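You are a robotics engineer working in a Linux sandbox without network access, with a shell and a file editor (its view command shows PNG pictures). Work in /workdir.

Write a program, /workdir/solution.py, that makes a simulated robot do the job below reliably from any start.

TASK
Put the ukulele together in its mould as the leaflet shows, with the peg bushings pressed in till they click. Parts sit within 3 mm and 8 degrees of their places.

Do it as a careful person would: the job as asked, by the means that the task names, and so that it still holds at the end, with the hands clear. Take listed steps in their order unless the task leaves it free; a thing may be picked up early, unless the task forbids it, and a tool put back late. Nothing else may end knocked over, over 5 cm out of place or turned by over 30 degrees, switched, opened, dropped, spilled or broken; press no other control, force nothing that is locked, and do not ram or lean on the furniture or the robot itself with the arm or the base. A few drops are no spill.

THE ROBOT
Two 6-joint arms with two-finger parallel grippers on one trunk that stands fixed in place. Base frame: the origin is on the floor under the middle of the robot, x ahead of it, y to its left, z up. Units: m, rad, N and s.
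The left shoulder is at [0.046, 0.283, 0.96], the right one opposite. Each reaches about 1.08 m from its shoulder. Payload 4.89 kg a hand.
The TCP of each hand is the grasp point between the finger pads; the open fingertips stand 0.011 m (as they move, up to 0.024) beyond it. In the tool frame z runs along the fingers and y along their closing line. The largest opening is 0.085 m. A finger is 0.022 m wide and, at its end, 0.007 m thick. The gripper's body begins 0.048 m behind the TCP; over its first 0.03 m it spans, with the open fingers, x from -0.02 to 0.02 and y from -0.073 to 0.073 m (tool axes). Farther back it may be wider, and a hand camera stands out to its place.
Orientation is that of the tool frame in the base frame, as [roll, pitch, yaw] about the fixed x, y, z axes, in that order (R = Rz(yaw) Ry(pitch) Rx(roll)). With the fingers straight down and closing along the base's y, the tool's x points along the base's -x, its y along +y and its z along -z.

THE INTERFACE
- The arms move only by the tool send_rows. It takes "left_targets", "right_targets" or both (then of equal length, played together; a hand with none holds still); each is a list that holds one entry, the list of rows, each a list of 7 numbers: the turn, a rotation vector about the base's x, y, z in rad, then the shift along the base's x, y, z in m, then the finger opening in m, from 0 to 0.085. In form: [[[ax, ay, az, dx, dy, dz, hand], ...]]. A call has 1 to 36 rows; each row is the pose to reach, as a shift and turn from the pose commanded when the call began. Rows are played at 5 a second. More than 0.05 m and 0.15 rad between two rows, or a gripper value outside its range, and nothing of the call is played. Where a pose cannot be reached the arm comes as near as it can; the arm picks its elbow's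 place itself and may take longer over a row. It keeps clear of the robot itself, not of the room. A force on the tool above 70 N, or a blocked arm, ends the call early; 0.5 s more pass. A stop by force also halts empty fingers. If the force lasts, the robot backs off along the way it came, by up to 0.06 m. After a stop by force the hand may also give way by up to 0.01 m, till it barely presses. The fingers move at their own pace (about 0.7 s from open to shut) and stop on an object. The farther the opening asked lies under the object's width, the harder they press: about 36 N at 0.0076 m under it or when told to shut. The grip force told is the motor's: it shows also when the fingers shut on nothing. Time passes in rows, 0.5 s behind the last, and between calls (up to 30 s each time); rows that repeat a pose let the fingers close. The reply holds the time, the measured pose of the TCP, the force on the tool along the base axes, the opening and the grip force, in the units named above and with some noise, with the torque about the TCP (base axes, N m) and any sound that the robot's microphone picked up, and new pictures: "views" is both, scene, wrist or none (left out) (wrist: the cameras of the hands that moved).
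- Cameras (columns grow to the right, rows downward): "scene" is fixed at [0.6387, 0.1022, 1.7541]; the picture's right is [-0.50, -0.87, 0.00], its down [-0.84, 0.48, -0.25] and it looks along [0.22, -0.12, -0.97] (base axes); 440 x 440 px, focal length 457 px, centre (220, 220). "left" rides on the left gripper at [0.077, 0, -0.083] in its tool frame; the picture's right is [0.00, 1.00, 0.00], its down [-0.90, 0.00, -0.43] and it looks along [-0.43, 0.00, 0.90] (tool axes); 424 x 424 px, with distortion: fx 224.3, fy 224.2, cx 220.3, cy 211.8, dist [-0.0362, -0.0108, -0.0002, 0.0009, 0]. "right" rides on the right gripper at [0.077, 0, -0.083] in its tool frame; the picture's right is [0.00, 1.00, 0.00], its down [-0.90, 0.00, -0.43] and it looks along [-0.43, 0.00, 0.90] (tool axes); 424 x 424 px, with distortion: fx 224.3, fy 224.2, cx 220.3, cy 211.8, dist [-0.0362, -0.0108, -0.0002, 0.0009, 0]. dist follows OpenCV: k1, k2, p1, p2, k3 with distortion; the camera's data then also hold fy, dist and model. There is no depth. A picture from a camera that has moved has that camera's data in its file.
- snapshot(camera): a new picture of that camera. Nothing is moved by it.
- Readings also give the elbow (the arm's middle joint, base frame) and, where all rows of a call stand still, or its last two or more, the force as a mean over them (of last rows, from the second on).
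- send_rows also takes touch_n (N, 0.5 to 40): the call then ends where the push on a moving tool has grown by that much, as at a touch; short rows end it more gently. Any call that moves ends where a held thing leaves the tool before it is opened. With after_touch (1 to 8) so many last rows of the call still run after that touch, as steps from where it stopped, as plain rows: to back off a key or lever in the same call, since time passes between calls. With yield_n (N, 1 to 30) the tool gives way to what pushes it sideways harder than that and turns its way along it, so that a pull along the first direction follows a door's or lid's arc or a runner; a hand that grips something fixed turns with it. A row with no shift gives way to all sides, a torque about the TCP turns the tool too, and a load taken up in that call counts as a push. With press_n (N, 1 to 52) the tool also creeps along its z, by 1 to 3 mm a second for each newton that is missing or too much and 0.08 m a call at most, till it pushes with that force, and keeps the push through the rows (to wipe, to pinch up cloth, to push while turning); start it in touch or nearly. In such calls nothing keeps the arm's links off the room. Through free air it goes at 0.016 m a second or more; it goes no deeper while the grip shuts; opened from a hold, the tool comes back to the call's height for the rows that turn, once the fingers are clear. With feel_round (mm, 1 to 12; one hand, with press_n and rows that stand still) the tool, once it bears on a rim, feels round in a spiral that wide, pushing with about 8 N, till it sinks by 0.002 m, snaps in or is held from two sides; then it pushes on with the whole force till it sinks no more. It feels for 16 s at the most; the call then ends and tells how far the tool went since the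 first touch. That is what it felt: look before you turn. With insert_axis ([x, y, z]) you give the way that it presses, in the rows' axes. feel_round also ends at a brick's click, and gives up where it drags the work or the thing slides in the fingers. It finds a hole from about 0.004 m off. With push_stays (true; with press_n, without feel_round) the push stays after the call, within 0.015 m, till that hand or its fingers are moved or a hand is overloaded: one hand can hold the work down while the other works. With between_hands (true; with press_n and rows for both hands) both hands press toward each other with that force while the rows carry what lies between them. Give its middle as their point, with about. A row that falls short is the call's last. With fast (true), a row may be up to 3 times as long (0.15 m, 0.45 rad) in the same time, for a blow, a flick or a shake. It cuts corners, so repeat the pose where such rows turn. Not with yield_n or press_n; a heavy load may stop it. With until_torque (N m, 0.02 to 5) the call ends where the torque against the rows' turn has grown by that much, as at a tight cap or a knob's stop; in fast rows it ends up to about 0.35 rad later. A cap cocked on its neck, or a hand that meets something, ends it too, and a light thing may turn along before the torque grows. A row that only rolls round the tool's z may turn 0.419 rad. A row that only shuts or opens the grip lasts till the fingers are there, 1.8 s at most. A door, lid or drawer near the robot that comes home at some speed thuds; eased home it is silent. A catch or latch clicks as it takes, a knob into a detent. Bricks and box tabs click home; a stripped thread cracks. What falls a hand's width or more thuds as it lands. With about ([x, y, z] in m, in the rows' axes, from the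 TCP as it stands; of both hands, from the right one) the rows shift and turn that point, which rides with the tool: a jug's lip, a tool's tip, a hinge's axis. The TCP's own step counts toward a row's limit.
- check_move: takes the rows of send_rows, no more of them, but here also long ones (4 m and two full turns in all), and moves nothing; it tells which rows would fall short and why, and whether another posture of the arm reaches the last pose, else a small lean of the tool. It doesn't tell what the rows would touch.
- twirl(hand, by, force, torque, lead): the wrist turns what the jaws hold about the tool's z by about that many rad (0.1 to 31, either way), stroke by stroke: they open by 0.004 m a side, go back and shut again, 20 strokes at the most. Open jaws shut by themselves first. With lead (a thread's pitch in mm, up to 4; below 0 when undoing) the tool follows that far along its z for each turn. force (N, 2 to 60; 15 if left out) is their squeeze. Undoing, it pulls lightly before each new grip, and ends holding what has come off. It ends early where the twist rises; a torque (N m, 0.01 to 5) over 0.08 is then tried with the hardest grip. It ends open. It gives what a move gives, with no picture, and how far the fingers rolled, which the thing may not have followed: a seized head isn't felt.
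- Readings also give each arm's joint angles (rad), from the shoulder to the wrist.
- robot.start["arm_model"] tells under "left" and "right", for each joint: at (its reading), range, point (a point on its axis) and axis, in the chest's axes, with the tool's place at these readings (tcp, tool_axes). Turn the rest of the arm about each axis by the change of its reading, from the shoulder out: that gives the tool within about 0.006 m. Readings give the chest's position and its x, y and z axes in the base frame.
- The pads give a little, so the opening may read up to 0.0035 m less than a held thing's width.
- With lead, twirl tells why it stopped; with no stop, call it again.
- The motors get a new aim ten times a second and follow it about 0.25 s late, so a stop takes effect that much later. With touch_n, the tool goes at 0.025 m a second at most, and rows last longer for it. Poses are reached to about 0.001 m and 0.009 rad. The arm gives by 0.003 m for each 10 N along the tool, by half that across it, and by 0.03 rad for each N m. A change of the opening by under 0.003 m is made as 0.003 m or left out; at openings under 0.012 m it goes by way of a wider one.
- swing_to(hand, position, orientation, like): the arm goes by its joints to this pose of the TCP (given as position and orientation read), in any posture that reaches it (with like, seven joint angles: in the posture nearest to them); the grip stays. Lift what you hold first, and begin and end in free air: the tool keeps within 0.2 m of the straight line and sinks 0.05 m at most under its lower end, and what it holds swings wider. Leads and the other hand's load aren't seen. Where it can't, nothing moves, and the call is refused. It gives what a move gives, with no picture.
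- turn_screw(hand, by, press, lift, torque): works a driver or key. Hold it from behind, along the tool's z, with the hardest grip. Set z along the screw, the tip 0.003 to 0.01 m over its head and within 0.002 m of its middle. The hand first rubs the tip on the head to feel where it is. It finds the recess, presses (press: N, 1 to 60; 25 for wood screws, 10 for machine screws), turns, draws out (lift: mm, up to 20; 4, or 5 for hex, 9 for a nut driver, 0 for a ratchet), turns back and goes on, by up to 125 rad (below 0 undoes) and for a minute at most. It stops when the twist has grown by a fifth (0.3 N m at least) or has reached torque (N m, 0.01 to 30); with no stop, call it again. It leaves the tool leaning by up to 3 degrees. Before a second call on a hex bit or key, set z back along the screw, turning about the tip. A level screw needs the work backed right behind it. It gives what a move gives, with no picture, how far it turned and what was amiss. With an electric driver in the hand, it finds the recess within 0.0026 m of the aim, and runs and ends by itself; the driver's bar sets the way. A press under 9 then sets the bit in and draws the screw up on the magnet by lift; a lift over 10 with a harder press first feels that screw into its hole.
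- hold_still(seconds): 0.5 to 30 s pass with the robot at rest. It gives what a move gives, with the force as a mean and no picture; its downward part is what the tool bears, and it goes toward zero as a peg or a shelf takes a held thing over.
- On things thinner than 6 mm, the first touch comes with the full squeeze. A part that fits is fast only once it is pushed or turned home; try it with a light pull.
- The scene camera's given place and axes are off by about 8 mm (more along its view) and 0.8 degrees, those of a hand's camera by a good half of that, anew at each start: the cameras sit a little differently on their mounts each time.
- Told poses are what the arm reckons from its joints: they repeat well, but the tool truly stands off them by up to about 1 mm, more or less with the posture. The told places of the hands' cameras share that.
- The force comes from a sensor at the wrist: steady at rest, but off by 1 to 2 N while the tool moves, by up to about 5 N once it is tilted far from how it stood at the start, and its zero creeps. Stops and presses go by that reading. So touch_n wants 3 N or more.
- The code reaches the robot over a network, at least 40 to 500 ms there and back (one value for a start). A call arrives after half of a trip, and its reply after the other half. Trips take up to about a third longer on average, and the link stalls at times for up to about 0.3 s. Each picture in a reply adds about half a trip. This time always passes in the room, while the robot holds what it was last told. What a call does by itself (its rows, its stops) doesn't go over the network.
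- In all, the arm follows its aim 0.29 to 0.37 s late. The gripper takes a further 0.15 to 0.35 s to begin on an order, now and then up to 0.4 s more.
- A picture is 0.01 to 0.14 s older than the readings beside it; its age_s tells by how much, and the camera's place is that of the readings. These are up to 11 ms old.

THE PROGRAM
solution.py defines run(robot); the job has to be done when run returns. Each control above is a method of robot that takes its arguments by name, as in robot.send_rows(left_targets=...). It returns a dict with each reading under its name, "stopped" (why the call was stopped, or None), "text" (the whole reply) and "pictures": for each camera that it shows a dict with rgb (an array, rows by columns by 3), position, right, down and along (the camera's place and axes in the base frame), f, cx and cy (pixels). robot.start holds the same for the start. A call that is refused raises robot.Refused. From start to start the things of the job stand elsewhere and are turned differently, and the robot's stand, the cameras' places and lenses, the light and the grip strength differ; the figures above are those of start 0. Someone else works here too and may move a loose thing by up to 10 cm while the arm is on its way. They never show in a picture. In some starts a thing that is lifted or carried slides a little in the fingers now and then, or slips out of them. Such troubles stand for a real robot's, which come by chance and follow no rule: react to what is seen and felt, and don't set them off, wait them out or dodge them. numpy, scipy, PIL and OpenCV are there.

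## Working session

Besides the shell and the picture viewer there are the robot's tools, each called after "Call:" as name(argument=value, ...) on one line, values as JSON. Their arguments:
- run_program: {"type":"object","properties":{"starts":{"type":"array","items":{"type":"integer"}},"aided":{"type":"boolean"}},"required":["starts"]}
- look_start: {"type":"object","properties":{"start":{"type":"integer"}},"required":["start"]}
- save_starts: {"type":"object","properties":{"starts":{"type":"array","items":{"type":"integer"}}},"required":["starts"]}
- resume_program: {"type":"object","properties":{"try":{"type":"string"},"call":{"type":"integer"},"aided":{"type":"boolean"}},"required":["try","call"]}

Start 0 reads:
t: 0.0
left_position: [0.6069, 0.2305, 1.0832]
left_orientation: [3.141, 0.0, 3.14]
left_force: [0.0, 0.0, 0.0]
left_torque: [0.0, 0.0, 0.0]
left_gripper_width: 0.0852
left_gripper_force: 0.1
left_joint angles: [0.099, 0.176, 0.0, 1.531, 1.707, 1.571, 0.098]
left_elbow: [0.134, 0.406, 1.378]
right_position: [0.5223, -0.2039, 1.0385]
right_orientation: [3.141, 0.0, 3.14]
right_force: [0.0, 0.0, 0.0]
right_torque: [0.0, 0.0, 0.0]
right_gripper_width: 0.0852
right_gripper_force: 0.1
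right_joint angles: [0.171, 0.035, 0.0, 1.806, 1.841, 1.571, 0.173]
right_elbow: [0.0731, -0.411, 1.3851]
chest position: [0.0001, -0.0001, 0.9601]
chest axes: [[1.0, -0.0004, 0.0], [0.0004, 1.0, 0.0], [0.0, 0.0, 1.0]]
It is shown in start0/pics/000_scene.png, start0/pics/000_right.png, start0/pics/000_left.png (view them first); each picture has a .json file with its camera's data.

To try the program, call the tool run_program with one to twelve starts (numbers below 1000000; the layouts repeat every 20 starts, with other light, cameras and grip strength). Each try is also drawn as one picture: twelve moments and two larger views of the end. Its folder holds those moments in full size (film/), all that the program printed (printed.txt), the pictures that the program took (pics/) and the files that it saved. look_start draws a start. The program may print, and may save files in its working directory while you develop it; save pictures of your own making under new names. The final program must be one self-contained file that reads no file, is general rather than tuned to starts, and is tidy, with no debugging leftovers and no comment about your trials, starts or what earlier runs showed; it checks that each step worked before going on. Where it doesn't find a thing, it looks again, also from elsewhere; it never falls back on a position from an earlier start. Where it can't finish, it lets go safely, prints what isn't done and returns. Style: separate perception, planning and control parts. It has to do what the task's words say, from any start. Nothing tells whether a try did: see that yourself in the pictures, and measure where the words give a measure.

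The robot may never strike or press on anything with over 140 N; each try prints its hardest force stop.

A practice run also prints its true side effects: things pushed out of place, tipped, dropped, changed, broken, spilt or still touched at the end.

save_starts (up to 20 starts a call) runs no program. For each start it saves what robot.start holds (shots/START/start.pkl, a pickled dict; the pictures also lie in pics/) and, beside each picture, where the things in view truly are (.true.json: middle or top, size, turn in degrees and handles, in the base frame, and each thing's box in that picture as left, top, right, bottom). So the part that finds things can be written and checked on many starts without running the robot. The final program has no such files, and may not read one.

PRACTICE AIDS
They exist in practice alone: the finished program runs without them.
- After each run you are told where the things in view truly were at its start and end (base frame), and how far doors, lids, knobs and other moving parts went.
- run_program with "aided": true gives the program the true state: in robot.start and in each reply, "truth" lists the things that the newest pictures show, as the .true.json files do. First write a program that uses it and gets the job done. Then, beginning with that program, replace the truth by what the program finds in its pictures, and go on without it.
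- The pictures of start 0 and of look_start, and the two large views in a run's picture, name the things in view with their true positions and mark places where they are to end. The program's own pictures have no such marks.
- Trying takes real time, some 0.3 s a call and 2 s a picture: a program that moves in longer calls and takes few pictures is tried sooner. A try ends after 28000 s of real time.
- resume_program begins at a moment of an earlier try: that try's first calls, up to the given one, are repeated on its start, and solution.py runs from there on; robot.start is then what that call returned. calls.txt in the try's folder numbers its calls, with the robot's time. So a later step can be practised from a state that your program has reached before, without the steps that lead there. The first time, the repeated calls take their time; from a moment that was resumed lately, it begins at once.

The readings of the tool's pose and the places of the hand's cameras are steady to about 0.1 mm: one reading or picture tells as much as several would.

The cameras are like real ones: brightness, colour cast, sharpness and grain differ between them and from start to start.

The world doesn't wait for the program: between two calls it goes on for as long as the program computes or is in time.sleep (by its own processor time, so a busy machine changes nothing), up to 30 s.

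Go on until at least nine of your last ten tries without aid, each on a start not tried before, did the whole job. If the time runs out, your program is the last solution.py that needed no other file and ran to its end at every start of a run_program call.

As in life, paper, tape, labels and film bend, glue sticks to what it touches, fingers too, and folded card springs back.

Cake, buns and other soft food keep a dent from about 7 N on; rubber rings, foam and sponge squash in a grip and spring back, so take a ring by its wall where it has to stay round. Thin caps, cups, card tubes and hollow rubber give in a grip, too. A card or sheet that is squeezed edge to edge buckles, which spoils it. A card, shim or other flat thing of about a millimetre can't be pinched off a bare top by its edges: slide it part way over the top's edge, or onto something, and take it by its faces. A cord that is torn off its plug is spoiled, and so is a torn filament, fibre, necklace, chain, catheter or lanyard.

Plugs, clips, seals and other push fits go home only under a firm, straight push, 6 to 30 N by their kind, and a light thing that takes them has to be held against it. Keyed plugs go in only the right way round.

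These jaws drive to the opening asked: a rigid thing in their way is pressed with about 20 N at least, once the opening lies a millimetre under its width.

```bash
cd /workdir; ls -laR . | head -60; nproc; free -g; python3 -V; python3 -c "import numpy, scipy, cv2, PIL; print(numpy.__version__, scipy.__version__, cv2.__version__, PIL.__version__)"; pip list 2>/dev/null
```

```text
.:
total 16
drwxr-xr-x  4 agent agent 4096 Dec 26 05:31 .
drwxr-xr-x 22 root  root  4096 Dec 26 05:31 ..
drwxr-xr-x  2 agent agent 4096 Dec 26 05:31 pics
drwxr-xr-x  3 agent agent 4096 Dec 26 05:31 start0

./pics:
total 8
drwxr-xr-x 2 agent agent 4096 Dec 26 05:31 .
drwxr-xr-x 4 agent agent 4096 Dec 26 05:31 ..

./start0:
total 12
drwxr-xr-x 3 agent agent 4096 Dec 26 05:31 .
drwxr-xr-x 4 agent agent 4096 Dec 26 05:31 ..
drwxr-xr-x 2 agent agent 4096 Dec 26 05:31 pics

./start0/pics:
total 820
drwxr-xr-x 2 agent agent   4096 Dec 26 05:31 .
drwxr-xr-x 3 agent agent   4096 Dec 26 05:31 ..
-rw-r--r-- 1 agent agent    275 Jan  1  1970 000_left.json
-rw-r--r-- 1 agent agent 250616 Jan  1  1970 000_left.png
-rw-r--r-- 1 agent agent    277 Jan  1  1970 000_right.json
-rw-r--r-- 1 agent agent 224604 Jan  1  1970 000_right.png
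-rw-r--r-- 1 agent agent    199 Jan  1  1970 000_scene.json
-rw-r--r-- 1 agent agent 337137 Jan  1  1970 000_scene.png
2
               total        used        free      shared  buff/cache   available
Mem:               3           0           3           0           0           3
Swap:              0           0           0
Python 3.13.15
2.3.5 1.16.1 4.12.0 12.3.0
```

View /workdir/start0/pics/000_scene.png

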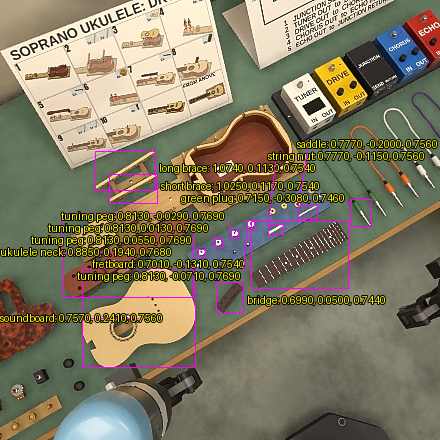

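View /workdir/start0/pics/000_right.png

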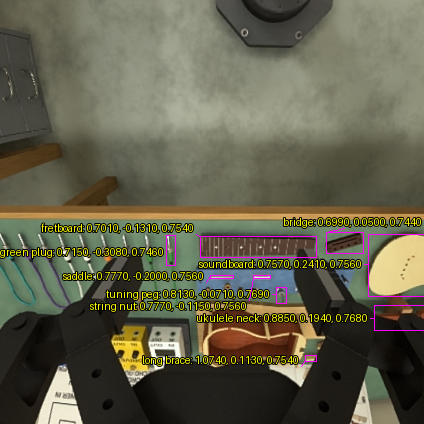

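View /workdir/start0/pics/000_left.png

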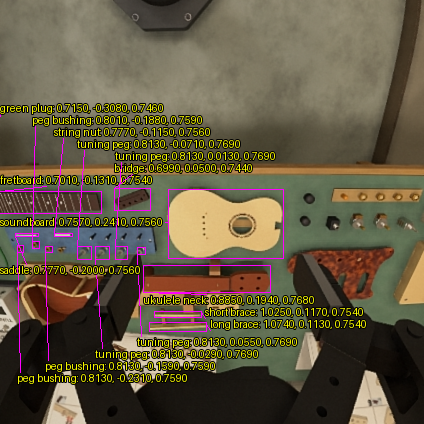

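Call:
save_starts(starts=[0,1,2,3,4,5,6,7,8,9,10,11,12,13,14,15,16,17,18,19])

```text
shots/0: start.pkl, pics/000_scene.true.json, pics/000_right.true.json, pics/000_left.true.json
shots/1: start.pkl, pics/000_scene.true.json, pics/000_right.true.json, pics/000_left.true.json
shots/2: start.pkl, pics/000_scene.true.json, pics/000_right.true.json, pics/000_left.true.json
shots/3: start.pkl, pics/000_scene.true.json, pics/000_right.true.json, pics/000_left.true.json
shots/4: start.pkl, pics/000_scene.true.json, pics/000_right.true.json, pics/000_left.true.json
shots/5: start.pkl, pics/000_scene.true.json, pics/000_right.true.json, pics/000_left.true.json
shots/6: start.pkl, pics/000_scene.true.json, pics/000_right.true.json, pics/000_left.true.json
shots/7: start.pkl, pics/000_scene.true.json, pics/000_right.true.json, pics/000_left.true.json
shots/8: start.pkl, pics/000_scene.true.json, pics/000_right.true.json, pics/000_left.true.json
shots/9: start.pkl, pics/000_scene.true.json, pics/000_right.true.json, pics/000_left.true.json
shots/10: start.pkl, pics/000_scene.true.json, pics/000_right.true.json, pics/000_left.true.json
shots/11: start.pkl, pics/000_scene.true.json, pics/000_right.true.json, pics/000_left.true.json
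shots/12: start.pkl, pics/000_scene.true.json, pics/000_right.true.json, pics/000_left.true.json
shots/13: start.pkl, pics/000_scene.true.json, pics/000_right.true.json, pics/000_left.true.json
shots/14: start.pkl, pics/000_scene.true.json, pics/000_right.true.json, pics/000_left.true.json
shots/15: start.pkl, pics/000_scene.true.json, pics/000_right.true.json, pics/000_left.true.json
shots/16: start.pkl, pics/000_scene.true.json, pics/000_right.true.json, pics/000_left.true.json
shots/17: start.pkl, pics/000_scene.true.json, pics/000_right.true.json, pics/000_left.true.json
shots/18: start.pkl, pics/000_scene.true.json, pics/000_right.true.json, pics/000_left.true.json
shots/19: start.pkl, pics/000_scene.true.json, pics/000_right.true.json, pics/000_left.true.json
```

```bash
cd /workdir; cat start0/pics/*.json; ls -R shots | head -40
```

```text
{"position": [0.5303, 0.2305, 1.1663], "right": [0.002, 1.0, -0.0013], "down": [0.9025, -0.0012, 0.4306], "along": [0.4306, -0.002, -0.9025], "f": 224.3, "cx": 220.3, "cy": 211.8, "fy": 224.2, "dist": [-0.0362, -0.0108, -0.0002, 0.0009, 0], "model": "radial", "age_s": 0.029}{"position": [0.445, -0.2036, 1.1221], "right": [0.0015, 1.0, -0.0002], "down": [0.9023, -0.0013, 0.4312], "along": [0.4312, -0.0009, -0.9023], "f": 224.3, "cx": 220.3, "cy": 211.8, "fy": 224.2, "dist": [-0.0362, -0.0108, -0.0002, 0.0009, 0], "model": "radial", "age_s": 0.035}{"position": [0.6387, 0.1022, 1.7541], "right": [-0.4999, -0.8661, 0.0], "down": [-0.8386, 0.4841, -0.2498], "along": [0.2164, -0.1249, -0.9683], "f": 457.0, "cx": 220.0, "cy": 220.0, "age_s": 0.041}shots:
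0
1
10
11
12
13
14
15
16
17
18
19
2
3
4
5
6
7
8
9

shots/0:
pics
start.pkl

shots/0/pics:
000_left.json
000_left.png
000_left.true.json
000_right.json
000_right.png
000_right.true.json
000_scene.json
000_scene.png
000_scene.true.json

shots/1:
pics
start.pkl
```

```bash
cd /workdir; cat shots/0/pics/000_scene.true.json; echo; echo; cat shots/0/pics/000_left.true.json; echo; python3 -c "
import pickle
s=pickle.load(open('shots/0/start.pkl','rb'))
for k,v in s.items():
    if k=='pictures':
        for c,p in v.items(): print(c,{a:(b if a!='rgb' else b.shape) for a,b in p.items()})
    else: print(k,':',v)
"
```

```text
{"time_s": 0.0, "things": [{"name": "short brace", "centre": [1.025, 0.117, 0.754], "size": [0.007, 0.122, 0.012], "yaw": 1.0, "tilt": 0, "foot_top_z": [0.748, 0.759], "box": [109, 174, 157, 203]}, {"name": "long brace", "centre": [1.074, 0.113, 0.754], "size": [0.007, 0.158, 0.012], "yaw": 5.0, "tilt": 0, "foot_top_z": [0.748, 0.76], "box": [95, 151, 155, 190]}, {"name": "soundboard", "centre": [0.757, 0.241, 0.756], "size": [0.24, 0.164, 0.007], "yaw": -90.0, "tilt": 0, "foot_top_z": [0.752, 0.759], "box": [82, 268, 195, 367]}, {"name": "ukulele neck", "centre": [0.885, 0.194, 0.768], "size": [0.301, 0.057, 0.056], "yaw": -90.0, "tilt": 0, "foot_top_z": [0.74, 0.796], "box": [63, 213, 193, 297]}, {"name": "fretboard", "centre": [0.701, -0.131, 0.754], "size": [0.229, 0.047, 0.005], "yaw": -90.0, "tilt": 0, "foot_top_z": [0.752, 0.757], "box": [251, 221, 348, 288]}, {"name": "bridge", "centre": [0.699, 0.05, 0.744], "size": [0.024, 0.07, 0.008], "yaw": 20.0, "tilt": 0, "foot_top_z": [0.74, 0.749], "box": [216, 282, 243, 313]}, {"name": "tuning peg", "centre": [0.813, 0.055, 0.769], "size": [0.016, 0.013, 0.051], "yaw": -90.0, "tilt": 0, "foot_top_z": [0.744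, 0.795], "box": [198, 249, 205, 256]}, {"name": "tuning peg", "centre": [0.813, 0.013, 0.769], "size": [0.016, 0.013, 0.051], "yaw": -90.0, "tilt": 0, "foot_top_z": [0.744, 0.795], "box": [215, 239, 222, 247]}, {"name": "tuning peg", "centre": [0.813, -0.029, 0.769], "size": [0.016, 0.013, 0.051], "yaw": -90.0, "tilt": 0, "foot_top_z": [0.744, 0.795], "box": [231, 230, 238, 238]}, {"name": "tuning peg", "centre": [0.813, -0.071, 0.769], "size": [0.016, 0.013, 0.051], "yaw": -90.0, "tilt": 0, "foot_top_z": [0.744, 0.795], "box": [247, 220, 254, 229]}, {"name": "string nut", "centre": [0.777, -0.115, 0.756], "size": [0.005, 0.036, 0.009], "yaw": 0.0, "tilt": 1, "foot_top_z": [0.751, 0.76], "box": [268, 224, 283, 234]}, {"name": "saddle", "centre": [0.777, -0.2, 0.756], "size": [0.003, 0.05, 0.011], "yaw": 0.0, "tilt": 0, "foot_top_z": [0.751, 0.762], "box": [298, 205, 317, 218]}, {"name": "peg bushing", "centre": [0.813, -0.159, 0.759], "size": [0.013, 0.012, 0.01], "yaw": -90.0, "tilt": 0, "foot_top_z": [0.754, 0.763]}, {"name": "peg bushing", "centre": [0.801, -0.188, 0.759], "size": [0.013, 0.012, 0.01], "yaw": -88.0, "tilt": 0, "foot_top_z": [0.754, 0.763]}, {"name": "peg bushing", "centre": [0.813, -0.231, 0.759], "size": [0.013, 0.012, 0.01], "yaw": -90.0, "tilt": 0, "foot_top_z": [0.754, 0.763]}, {"name": "green plug", "centre": [0.715, -0.308, 0.746], "size": [0.013, 0.013, 0.073], "yaw": 90.0, "tilt": 90, "foot_top_z": [0.74, 0.753], "box": [351, 199, 371, 226]}]}

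{"time_s": 0.0, "things": [{"name": "short brace", "centre": [1.025, 0.117, 0.754], "size": [0.007, 0.122, 0.012], "yaw": 1.0, "tilt": 0, "foot_top_z": [0.748, 0.759], "box": [154, 311, 201, 317]}, {"name": "long brace", "centre": [1.074, 0.113, 0.754], "size": [0.007, 0.158, 0.012], "yaw": 5.0, "tilt": 0, "foot_top_z": [0.748, 0.76], "box": [149, 322, 206, 331]}, {"name": "soundboard", "centre": [0.757, 0.241, 0.756], "size": [0.24, 0.164, 0.007], "yaw": -90.0, "tilt": 0, "foot_top_z": [0.752, 0.759], "box": [168, 189, 283, 258]}, {"name": "ukulele neck", "centre": [0.885, 0.194, 0.768], "size": [0.301, 0.057, 0.056], "yaw": -90.0, "tilt": 0, "foot_top_z": [0.74, 0.796], "box": [143, 265, 270, 292]}, {"name": "fretboard", "centre": [0.701, -0.131, 0.754], "size": [0.229, 0.047, 0.005], "yaw": -90.0, "tilt": 0, "foot_top_z": [0.752, 0.757], "box": [-8, 191, 101, 213]}, {"name": "bridge", "centre": [0.699, 0.05, 0.744], "size": [0.024, 0.07, 0.008], "yaw": 20.0, "tilt": 0, "foot_top_z": [0.74, 0.749], "box": [114, 188, 150, 210]}, {"name": "tuning peg", "centre": [0.813, 0.055, 0.769], "size": [0.016, 0.013, 0.051], "yaw": -90.0, "tilt": 0, "foot_top_z": [0.744, 0.795], "box": [137, 247, 145, 254]}, {"name": "tuning peg", "centre": [0.813, 0.013, 0.769], "size": [0.016, 0.013, 0.051], "yaw": -90.0, "tilt": 0, "foot_top_z": [0.744, 0.795], "box": [115, 246, 127, 259]}, {"name": "tuning peg", "centre": [0.813, -0.029, 0.769], "size": [0.016, 0.013, 0.051], "yaw": -90.0, "tilt": 0, "foot_top_z": [0.744, 0.795], "box": [95, 246, 109, 259]}, {"name": "tuning peg", "centre": [0.813, -0.071, 0.769], "size": [0.016, 0.013, 0.051], "yaw": -90.0, "tilt": 0, "foot_top_z": [0.744, 0.795], "box": [77, 246, 91, 259]}, {"name": "string nut", "centre": [0.777, -0.115, 0.756], "size": [0.005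, 0.036, 0.009], "yaw": 0.0, "tilt": 1, "foot_top_z": [0.751, 0.76], "box": [54, 233, 72, 236]}, {"name": "saddle", "centre": [0.777, -0.2, 0.756], "size": [0.003, 0.05, 0.011], "yaw": 0.0, "tilt": 0, "foot_top_z": [0.751, 0.762], "box": [15, 233, 38, 236]}, {"name": "peg bushing", "centre": [0.813, -0.159, 0.759], "size": [0.013, 0.012, 0.01], "yaw": -90.0, "tilt": 0, "foot_top_z": [0.754, 0.763], "box": [45, 246, 52, 252]}, {"name": "peg bushing", "centre": [0.801, -0.188, 0.759], "size": [0.013, 0.012, 0.01], "yaw": -88.0, "tilt": 0, "foot_top_z": [0.754, 0.763], "box": [32, 241, 39, 248]}, {"name": "peg bushing", "centre": [0.813, -0.231, 0.759], "size": [0.013, 0.012, 0.01], "yaw": -90.0, "tilt": 0, "foot_top_z": [0.754, 0.763], "box": [17, 245, 23, 252]}, {"name": "green plug", "centre": [0.715, -0.308, 0.746], "size": [0.013, 0.013, 0.073], "yaw": 90.0, "tilt": 90, "foot_top_z": [0.74, 0.753], "box": [-29, 191, -13, 222]}]}
stopped : None
text : t: 0.0
left_position: [0.6069, 0.2305, 1.0832]
left_orientation: [3.141, 0.0, 3.14]
left_force: [0.0, 0.0, 0.0]
left_torque: [0.0, 0.0, 0.0]
left_gripper_width: 0.0852
left_gripper_force: 0.1
left_joint angles: [0.099, 0.176, 0.0, 1.531, 1.707, 1.571, 0.098]
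left_elbow: [0.134, 0.406, 1.378]
right_position: [0.5223, -0.2039, 1.0385]
right_orientation: [3.141, 0.0, 3.14]
right_force: [0.0, 0.0, 0.0]
right_torque: [0.0, 0.0, 0.0]
right_gripper_width: 0.0852
right_gripper_force: 0.1
right_joint angles: [0.171, 0.035, 0.0, 1.806, 1.841, 1.571, 0.173]
right_elbow: [0.0731, -0.411, 1.3851]
chest position: [0.0001, -0.0001, 0.9601]
chest axes: [[1.0, -0.0004, 0.0], [0.0004, 1.0, 0.0], [0.0, 0.0, 1.0]]
t : 0.0
left_position : [0.6069, 0.2305, 1.0832]
left_orientation : [3.141, 0.0, 3.14]
left_force : [0.0, 0.0, 0.0]
left_torque : [0.0, 0.0, 0.0]
left_gripper_width : 0.0852
left_gripper_force : 0.1
left_joint angles : [0.099, 0.176, 0.0, 1.531, 1.707, 1.571, 0.098]
left_elbow : [0.134, 0.406, 1.378]
right_position : [0.5223, -0.2039, 1.0385]
right_orientation : [3.141, 0.0, 3.14]
right_force : [0.0, 0.0, 0.0]
right_torque : [0.0, 0.0, 0.0]
right_gripper_width : 0.0852
right_gripper_force : 0.1
right_joint angles : [0.171, 0.035, 0.0, 1.806, 1.841, 1.571, 0.173]
right_elbow : [0.0731, -0.411, 1.3851]
chest position : [0.0001, -0.0001, 0.9601]
chest axes : [[1.0, -0.0004, 0.0], [0.0004, 1.0, 0.0], [0.0, 0.0, 1.0]]
scene {'position': array([0.6387, 0.1022, 1.7541]), 'right': array([-0.4999, -0.8661,  0.    ]), 'down': array([-0.8386,  0.4841, -0.2498]), 'along': array([ 0.2164, -0.1249, -0.9683]), 'f': 457.0, 'cx': 220.0, 'cy': 220.0, 'age_s': 0.041, 'rgb': (440, 440, 3)}
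right {'position': array([ 0.445 , -0.2036,  1.1221]), 'right': array([ 1.5e-03,  1.0e+00, -2.0e-04]), 'down': array([ 0.9023, -0.0013,  0.4312]), 'along': array([ 4.312e-01, -9.000e-04, -9.023e-01]), 'f': 224.3, 'cx': 220.3, 'cy': 211.8, 'fy': 224.2, 'dist': array([-0.0362, -0.0108, -0.0002,  0.0009,  0.    ]), 'model': 'radial', 'age_s': 0.035, 'rgb': (424, 424, 3)}
left {'position': array([0.5303, 0.2305, 1.1663]), 'right': array([ 0.002 ,  1.    , -0.0013]), 'down': array([ 0.9025, -0.0012,  0.4306]), 'along': array([ 0.4306, -0.002 , -0.9025]), 'f': 224.3, 'cx': 220.3, 'cy': 211.8, 'fy': 224.2, 'dist': array([-0.0362, -0.0108, -0.0002,  0.0009,  0.    ]), 'model': 'radial', 'age_s': 0.029, 'rgb': (424, 424, 3)}
arm_model : {'left': {'at': [0.09913, 0.17593, 0.0, 1.531, 1.70676, 1.57027, 0.09791], 'range': [[-2.96706, 2.96706], [-1.65806, 1.95477], [0.0, 0.0], [0.03491, 2.86234], [-1.15192, 4.76475], [-2.96706, 2.96706], [-3.05433, 3.05433]], 'point': [[0.06, 0.42, 0.0], [0.0463, 0.2827, 0.0], [0.0463, 0.2827, 0.0], [0.1334, 0.4057, 0.4184], [0.5198, 0.3672, 0.3652], [0.5072, 0.2408, 0.3652], [0.6067, 0.2309, 0.2652]], 'axis': [[0.0, 0.0, -1.0], [0.099, 0.9951, 0.0], [0.0, 0.0, 0.0], [0.099, 0.9951, 0.0], [-0.099, -0.9951, 0.0], [0.9951, -0.099, -0.0001], [0.0002, 0.0005, 1.0]], 'slides': [False, False, False, False, False, False, False], 'tcp': [0.6067, 0.2308, 0.1232], 'tool_axes': [[-1.0, 0.0013, 0.0002], [0.0013, 1.0, -0.0005], [-0.0002, -0.0005, -1.0]]}, 'right': {'at': [0.17191, 0.03438, 0.0, 1.80572, 1.84062, 1.57045, 0.17296], 'range': [[-2.96706, 2.96706], [-1.65806, 1.95477], [0.0, 0.0], [0.03491, 2.86234], [-1.15192, 4.76475], [-2.96706, 2.96706], [-3.05433, 3.05433]], 'point': [[0.06, -0.42, 0.0], [0.0364, -0.284, 0.0], [0.0364, -0.284, 0.0], [0.0732, -0.4106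, 0.4247], [0.4455, -0.346, 0.3204], [0.4238, -0.2208, 0.3204], [0.5224, -0.2037, 0.2205]], 'axis': [[0.0, 0.0, 1.0], [-0.171, 0.9853, 0.0], [0.0, 0.0, 0.0], [-0.171, 0.9853, 0.0], [0.171, -0.9853, 0.0], [-0.9853, -0.171, -0.0005], [0.0004, 0.0005, -1.0]], 'slides': [False, False, False, False, False, False, False], 'tcp': [0.5224, -0.2036, 0.0784], 'tool_axes': [[-1.0, 0.0011, -0.0004], [0.0011, 1.0, 0.0005], [0.0004, 0.0005, -1.0]]}}
```

```bash
cd /workdir; mkdir -p v; python3 -c "
from PIL import Image
im=Image.open('shots/0/pics/000_scene.png'); print(im.size)
im.resize((1320,1320),Image.LANCZOS).save('v/s0.png')
im.crop((0,0,240,170)).resize((1440,1020),Image.LANCZOS).save('v/s0l.png')
"
```

```text
(440, 440)
```

View /workdir/v/s0.png

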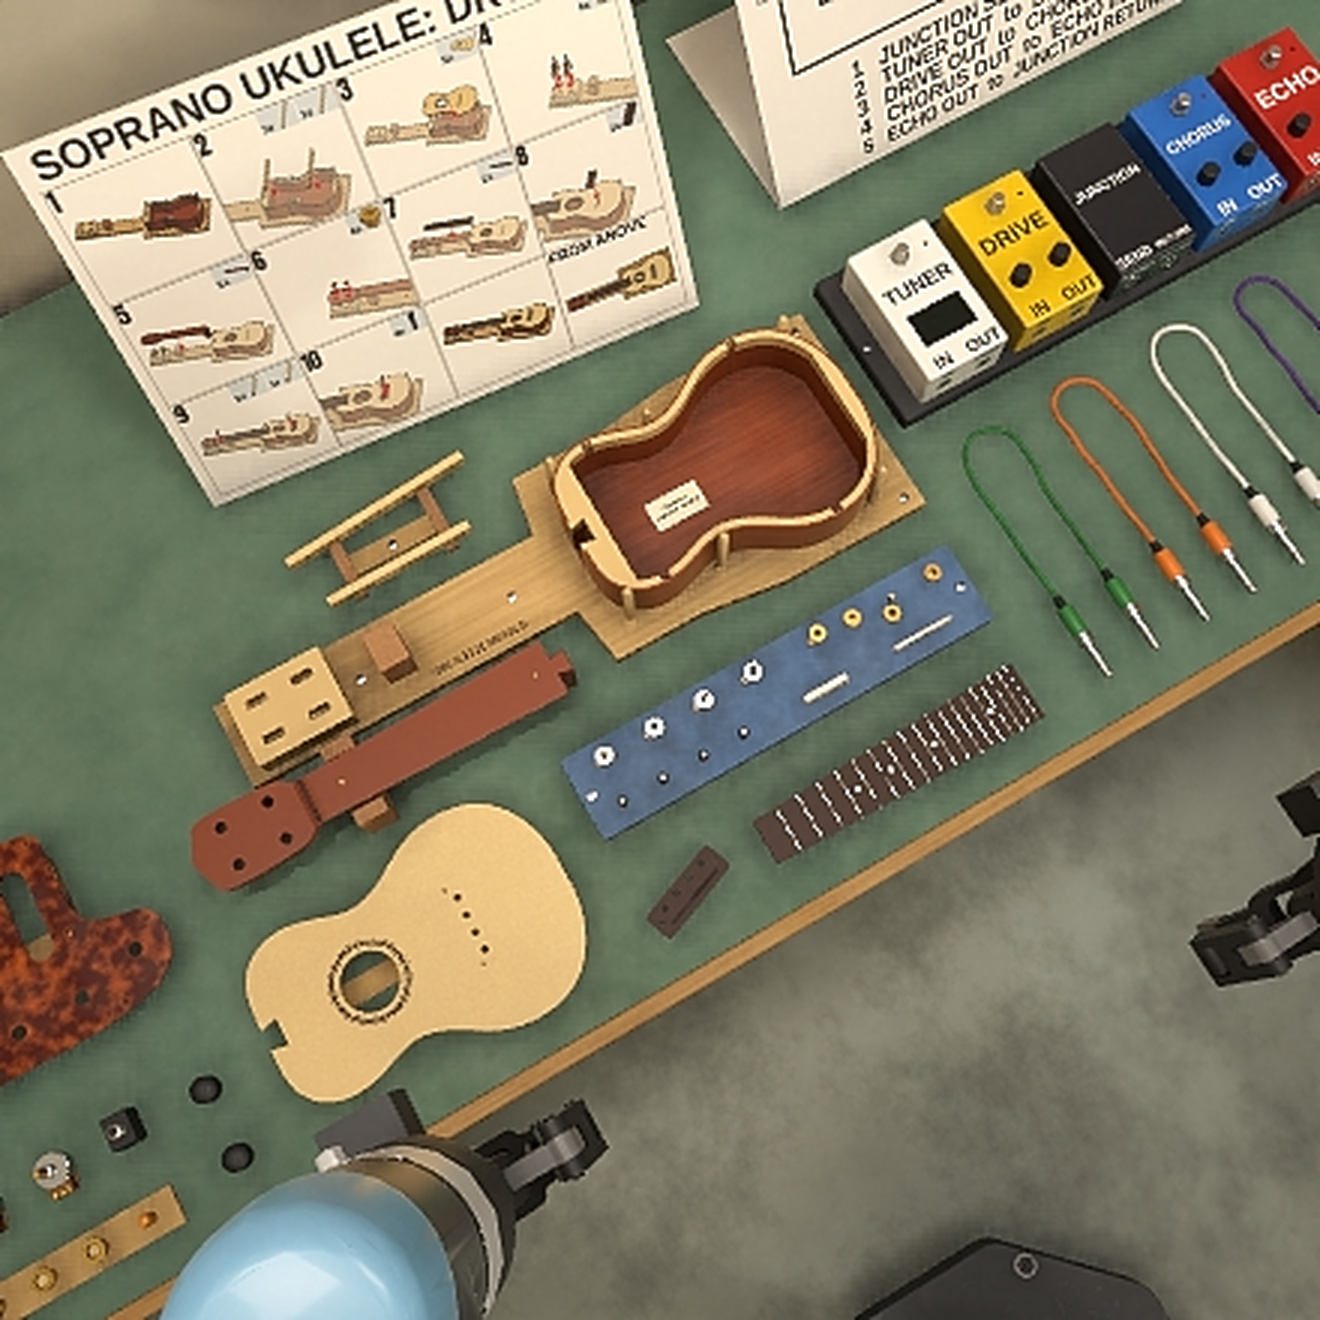

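```bash
cd /workdir; python3 -c "
from PIL import Image, ImageDraw
for k in range(0,20,4):
    M=Image.new('RGB',(1320,1320))
    for i in range(4):
        im=Image.open(f'shots/{k+i}/pics/000_scene.png').resize((660,660),Image.LANCZOS)
        ImageDraw.Draw(im).text((5,640),str(k+i),fill=(255,255,0))
        M.paste(im,((i%2)*660,(i//2)*660))
    M.save(f'v/m{k}.png')
"
python3 -c "
import json,pickle
for k in range(20):
    T={}
    s=pickle.load(open(f'shots/{k}/start.pkl','rb'))
    for c in ['scene','left','right']:
        for t in json.load(open(f'shots/{k}/pics/000_{c}.true.json'))['things']:
            T[(t['name'],tuple(t['centre']))]=t
    print('==',k,s['left_position'],s['right_position'],s['chest position'],s['pictures']['scene']['position'], s['pictures']['scene']['f'], s['pictures']['left']['f'])
    print('  ',' | '.join(f\"{n} {c} {t['yaw']}\" for (n,c),t in sorted(T.items()) if n not in ('tuning peg','peg bushing')))
" | cut -c1-900 | head -30
```

```text
== 0 [0.6069, 0.2305, 1.0832] [0.5223, -0.2039, 1.0385] [0.0001, -0.0001, 0.9601] [0.6387 0.1022 1.7541] 457.0 224.3
   bridge (0.699, 0.05, 0.744) 20.0 | fretboard (0.701, -0.131, 0.754) -90.0 | green plug (0.715, -0.308, 0.746) 90.0 | long brace (1.074, 0.113, 0.754) 5.0 | saddle (0.777, -0.2, 0.756) 0.0 | short brace (1.025, 0.117, 0.754) 1.0 | soundboard (0.757, 0.241, 0.756) -90.0 | string nut (0.777, -0.115, 0.756) 0.0 | ukulele neck (0.885, 0.194, 0.768) -90.0
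== 1 [0.5675, 0.2007, 1.0516] [0.658, -0.3201, 1.0814] [-0.0001, -0.0, 0.96] [ 0.6583 -0.2947  1.7232] 445.3 224.3
   bridge (0.71, 0.07, 0.744) 3.0 | bridge pin (0.777, 0.026, 0.759) -90.0 | bridge pin (0.777, 0.06, 0.759) -90.0 | fretboard (0.713, -0.131, 0.754) -94.0 | long brace (1.06, 0.087, 0.754) 0.0 | saddle (0.777, -0.2, 0.756) 0.0 | short brace (1.021, 0.163, 0.753) -9.0 | soundboard (0.757, 0.241, 0.756) -90.0 | string nut (0.777, -0.115, 0.756) 0.0 | ukulele neck (0.885, 0.194, 0.768) -90.0
== 2 [0.6025, 0.2531, 1.0485] [0.626, -0.2288, 1.0542] [0.0001, 0.0002, 0.96] [0.7096 0.0522 1.7955] 435.6 224.3
   bridge (0.702, 0.05, 0.744) -17.0 | bridge pin (0.777, -0.042, 0.759) -90.0 | fretboard (0.703, -0.128, 0.754) -87.0 | long brace (1.072, 0.089, 0.754) 8.0 | saddle (0.777, -0.2, 0.756) 0.0 | short brace (1.008, 0.144, 0.746) -3.0 | soundboard (0.752, 0.24, 0.756) -94.0 | string nut (0.777, -0.115, 0.756) 0.0 | ukulele neck (0.885, 0.194, 0.768) -90.0
== 3 [0.6131, 0.2606, 1.0452] [0.526, -0.3007, 1.0429] [-0.0, -0.0, 0.9601] [0.4646 0.0081 1.7474] 463.0 224.3
   bridge (0.685, 0.059, 0.744) -15.0 | bridge pin (0.777, -0.042, 0.759) -90.0 | bridge pin (0.777, -0.008, 0.759) -90.0 | fretboard (0.699, -0.129, 0.754) -97.0 | long brace (1.062, 0.135, 0.754) 4.0 | saddle (0.777, -0.2, 0.756) 0.0 | short brace (1.012, 0.141, 0.746) 1.0 | soundboard (0.757, 0.241, 0.756) -90.0 | string nut (0.777, -0.115, 0.756) 0.0 | ukulele neck (0.885, 0.194, 0.768) -90.0
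== 4 [0.5739, 0.2822, 1.052] [0.6294, -0.3586, 1.0192] [0.0, 0.0001, 0.9599] [ 0.576  -0.2728  1.7392] 446.3 224.3
   bridge (0.712, 0.068, 0.744) 31.0 | bridge pin (0.777, -0.042, 0.759) -90.0 | bridge pin (0.777, -0.008, 0.759) -90.0 | bridge pin (0.777, 0.026, 0.759) -90.0 | bridge pin (0.777, 0.06, 0.759) -90.0 | fretboard (0.701, -0.131, 0.754) -90.0 | long brace (1.065, 0.115, 0.754) 0.0 | saddle (0.777, -0.2, 0.756) 0.0 | short brace (1.009, 0.115, 0.746) -3.0 | soundboard (0.757, 0.241, 0.756) -90.0 | string nut (0.777, -0.115, 0.756) 0.0 | ukulele neck (0.885, 0.194, 0.768) -90.0
== 5 [0.6045, 0.2466, 1.1152] [0.6211, -0.364, 1.0342] [0.0003, -0.0002, 0.9599] [0.4313 0.1031 2.0786] 604.4 224.3
   bridge (0.733, 0.066, 0.744) -20.0 | bridge pin (0.777, -0.042, 0.759) -90.0 | bridge pin (0.777, -0.008, 0.759) -90.0 | bridge pin (0.777, 0.026, 0.759) -90.0 | bridge pin (0.777, 0.06, 0.759) -90.0 | fretboard (0.701, -0.131, 0.754) -90.0 | long brace (1.062, 0.136, 0.754) -1.0 | saddle (0.777, -0.2, 0.756) 0.0 | short brace (1.012, 0.125, 0.746) -3.0 | soundboard (0.757, 0.241, 0.756) -90.0 | string nut (0.777, -0.115, 0.756) 0.0 | ukulele neck (0.885, 0.194, 0.768) -90.0
== 6 [0.6326, 0.2025, 1.0158] [0.6316, -0.2288, 1.1057] [-0.0, 0.0, 0.9599] [0.5349 0.0568 1.7462] 470.9 224.3
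   bridge (0.683, 0.065, 0.744) 5.0 | bridge pin (0.777, -0.042, 0.759) -90.0 | bridge pin (0.777, -0.008, 0.759) -90.0 | fretboard (0.701, -0.131, 0.754) -90.0 | long brace (1.068, 0.146, 0.754) 1.0 | saddle (0.777, -0.2, 0.756) 0.0 | short brace (1.007, 0.163, 0.746) -7.0 | soundboard (0.757, 0.241, 0.756) -90.0 | string nut (0.777, -0.115, 0.756) 0.0 | ukulele neck (0.885, 0.194, 0.768) -90.0
== 7 [0.5278, 0.189, 1.0742] [0.5504, -0.2759, 1.0352] [0.0001, -0.0001, 0.96] [0.5645 0.0661 1.7965] 480.4 224.3
   bridge (0.685, 0.051, 0.744) 0.0 | bridge pin (0.777, 0.06, 0.759) -90.0 | fretboard (0.701, -0.131, 0.754) -90.0 | green plug (0.715, -0.308, 0.746) 90.0 | long brace (1.074, 0.122, 0.751) -9.0 | saddle (0.777, -0.2, 0.756) 0.0 | short brace (1.011, 0.162, 0.746) 5.0 | soundboard (0.752, 0.241, 0.756) -92.0 | string nut (0.777, -0.115, 0.756) 0.0 | ukulele neck (0.885, 0.194, 0.768) -90.0
== 8 [0.5683, 0.2089, 1.0165] [0.6328, -0.2503, 1.0804] [0.0, 0.0001, 0.96] [ 0.4551 -0.0042  1.7143] 443.0 224.3
   bridge (0.724, 0.039, 0.744) 2.0 | bridge pin (0.777, -0.042, 0.759) -90.0 | fretboard (0.701, -0.131, 0.754) -90.0 | long brace (1.071, 0.112, 0.754) 9.0 | saddle (0.777, -0.2, 0.756) 0.0 | short brace (1.019, 0.175, 0.746) -16.0 | soundboard (0.757, 0.241, 0.756) -90.0 | string nut (0.777, -0.115, 0.756) 0.0 | ukulele neck (0.885, 0.194, 0.768) -90.0
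== 9 [0.6128, 0.2809, 1.0129] [0.694, -0.3212, 1.0466] [0.0001, -0.0001, 0.9601] [ 0.5093 -0.1306  1.7259] 397.2 224.3
   bridge (0.686, 0.055, 0.744) -10.0 | bridge pin (0.777, -0.042, 0.759) -90.0 | bridge pin (0.777, -0.008, 0.759) -90.0 | bridge pin (0.777, 0.026, 0.759) -90.0 | bridge pin (0.777, 0.06, 0.759) -90.0 | fretboard (0.701, -0.131, 0.754) -90.0 | long brace (1.074, 0.12, 0.754) 1.0 | saddle (0.777, -0.2, 0.756) 0.0 | short brace (1.029, 0.115, 0.754) 0.0 | soundboard (0.757, 0.241, 0.756) -90.0 | string nut (0.777, -0.115, 0.756) 0.0 | ukulele neck (0.885, 0.194, 0.768) -90.0
== 10 [0.6271, 0.2541, 1.0431] [0.5294, -0.2835, 1.0955] [0.0, -0.0, 0.96] [0.4299 0.0903 1.7383] 535.4 224.3
   bridge (0.725, 0.062, 0.744) 0.0 | bridge pin (0.777, -0.042, 0.759) -90.0 | fretboard (0.711, -0.128, 0.754) -95.0 | long brace (1.059, 0.092, 0.754) 2.0 | saddle (0.777, -0.2, 0.756) 0.0 | short brace (1.006, 0.14, 0.746) 5.0 | soundboard (0.757, 0.241, 0.756) -90.0 | string nut (0.777, -0.115, 0.756) 0.0 | ukulele neck (0.885, 0.194, 0.768) -90.0
== 11 [0.686, 0.2838, 1.0629] [0.4889, -0.2739, 1.1041] [-0.0001, 0.0001, 0.9601] [ 0.4775 -0.1408  1.7704] 430.9 224.3
   bridge (0.679, 0.044, 0.744) 21.0 | fretboard (0.701, -0.131, 0.754) -90.0 | long brace (1.08, 0.134, 0.746) -1.0 | saddle (0.777, -0.2, 0.756) 0.0 | short brace (1.023, 0.144, 0.753) -6.0 | soundboard (0.757, 0.241, 0.756) -90.0 | string nut (0.777, -0.115, 0.756) 0.0 | ukulele neck (0.885, 0.194, 0.768) -90.0
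== 12 [0.5399, 0.1501, 1.0721] [0.6776, -0.3313, 1.0276] [-0.0002, -0.0002, 0.96] [ 0.5252 -0.0612  1.748 ] 421.9 224.3
   bridge (0.68, 0.066, 0.744) -23.0 | bridge pin (0.777, -0.042, 0.759) -90.0 | bridge pin (0.777, -0.008, 0.759) -90.0 | bridge pin (0.777, 0.026, 0.759) -90.0 | bridge pin (0.777, 0.06, 0.759) -90.0 | fretboard (0.71, -0.125, 0.754) -95.0 | long brace (1.08, 0.168, 0.746) 16.0 | saddle (0.777, -0.2, 0.756) 0.0 | short brace (1.022, 0.141, 0.753) -6.0 | soundboard (0.757, 0.241, 0.756) -90.0 | string nut (0.777, -0.115, 0.756) 0.0 | ukulele neck (0.885, 0.194, 0.768) -90.0
== 13 [0.5615, 0.211, 1.0884] [0.5121, -0.227, 1.1055] [0.0, 0.0, 0.96] [0.6725 0.0391 1.7934] 417.0 224.3
   bridge (0.715, 0.066, 0.744) 1.0 | dome knob (0.697, 0.414, 0.749) -90.0 | dome knob (0.749, 0.414, 0.749) -90.0 | fretboard (0.698, -0.128, 0.754) -88.0 | green plug (0.715, -0.352, 0.746) 90.0 | green plug (0.715, -0.308, 0.746) 90.0 | long brace (1.059, 0.129, 0.754) -6.0 | saddle (0.777, -0.2, 0.756) 0.0 | short brace (1.018, 0.142, 0.753) -8.0 | soundboard (0.757, 0.241, 0.756) -90.0 | string nut (0.777, -0.115, 0.756) 0.0 | ukulele neck (0.885, 0.194, 0.768) -90.0
== 14 [0.6705, 0.3345, 1.0747] [0.519, -0.2128, 1.1027] [0.0001, -0.0001, 0.9601] [ 0.5087 -0.0601  2.1211] 604.4 224.3
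   bridge (0.683, 0.065, 0.744) 27.0 | bridge pin (0.777, -0.042, 0.759) -90.0 | fretboard (0.701, -0.131, 0.754) -90.0 | long brace (1.072, 0.14, 0.754) -4.0 | saddle (0.777, -0.2, 0.756) 0.0 | short brace (1.009, 0.115, 0.743) 2.0 | soundboard (0.757, 0.241, 0.756) -90.0 | string nut (0.777, -0.115, 0.756) 0.0 | ukulele neck (0.885, 0.194, 0.768) -90.0Traceback (most recent call last):
  File "<string>", line 10, in <module>
    print('  ',' | '.join(f"{n} {c} {t['yaw']}" for (n,c),t in sorted(T.items()) if n not in ('tuning peg','peg bushing')))
               ~~~~~~~~~~^^^^^^^^^^^^^^^^^^^^^^^^^^^^^^^^^^^^^^^^^^^^^^^^^^^^^^^^^^^^^^^^^^^^^^^^^^^^^^^^^^^^^^^^^^^^^^^^^
  File "<string>", line 10, in <genexpr>
    print('  ',' | '.join(f"{n} {c} {t['yaw']}" for (n,c),t in sorted(T.items()) if n not in ('tuning peg','peg bushing')))
                                     ~^^^^^^^
KeyError: 'yaw'
```

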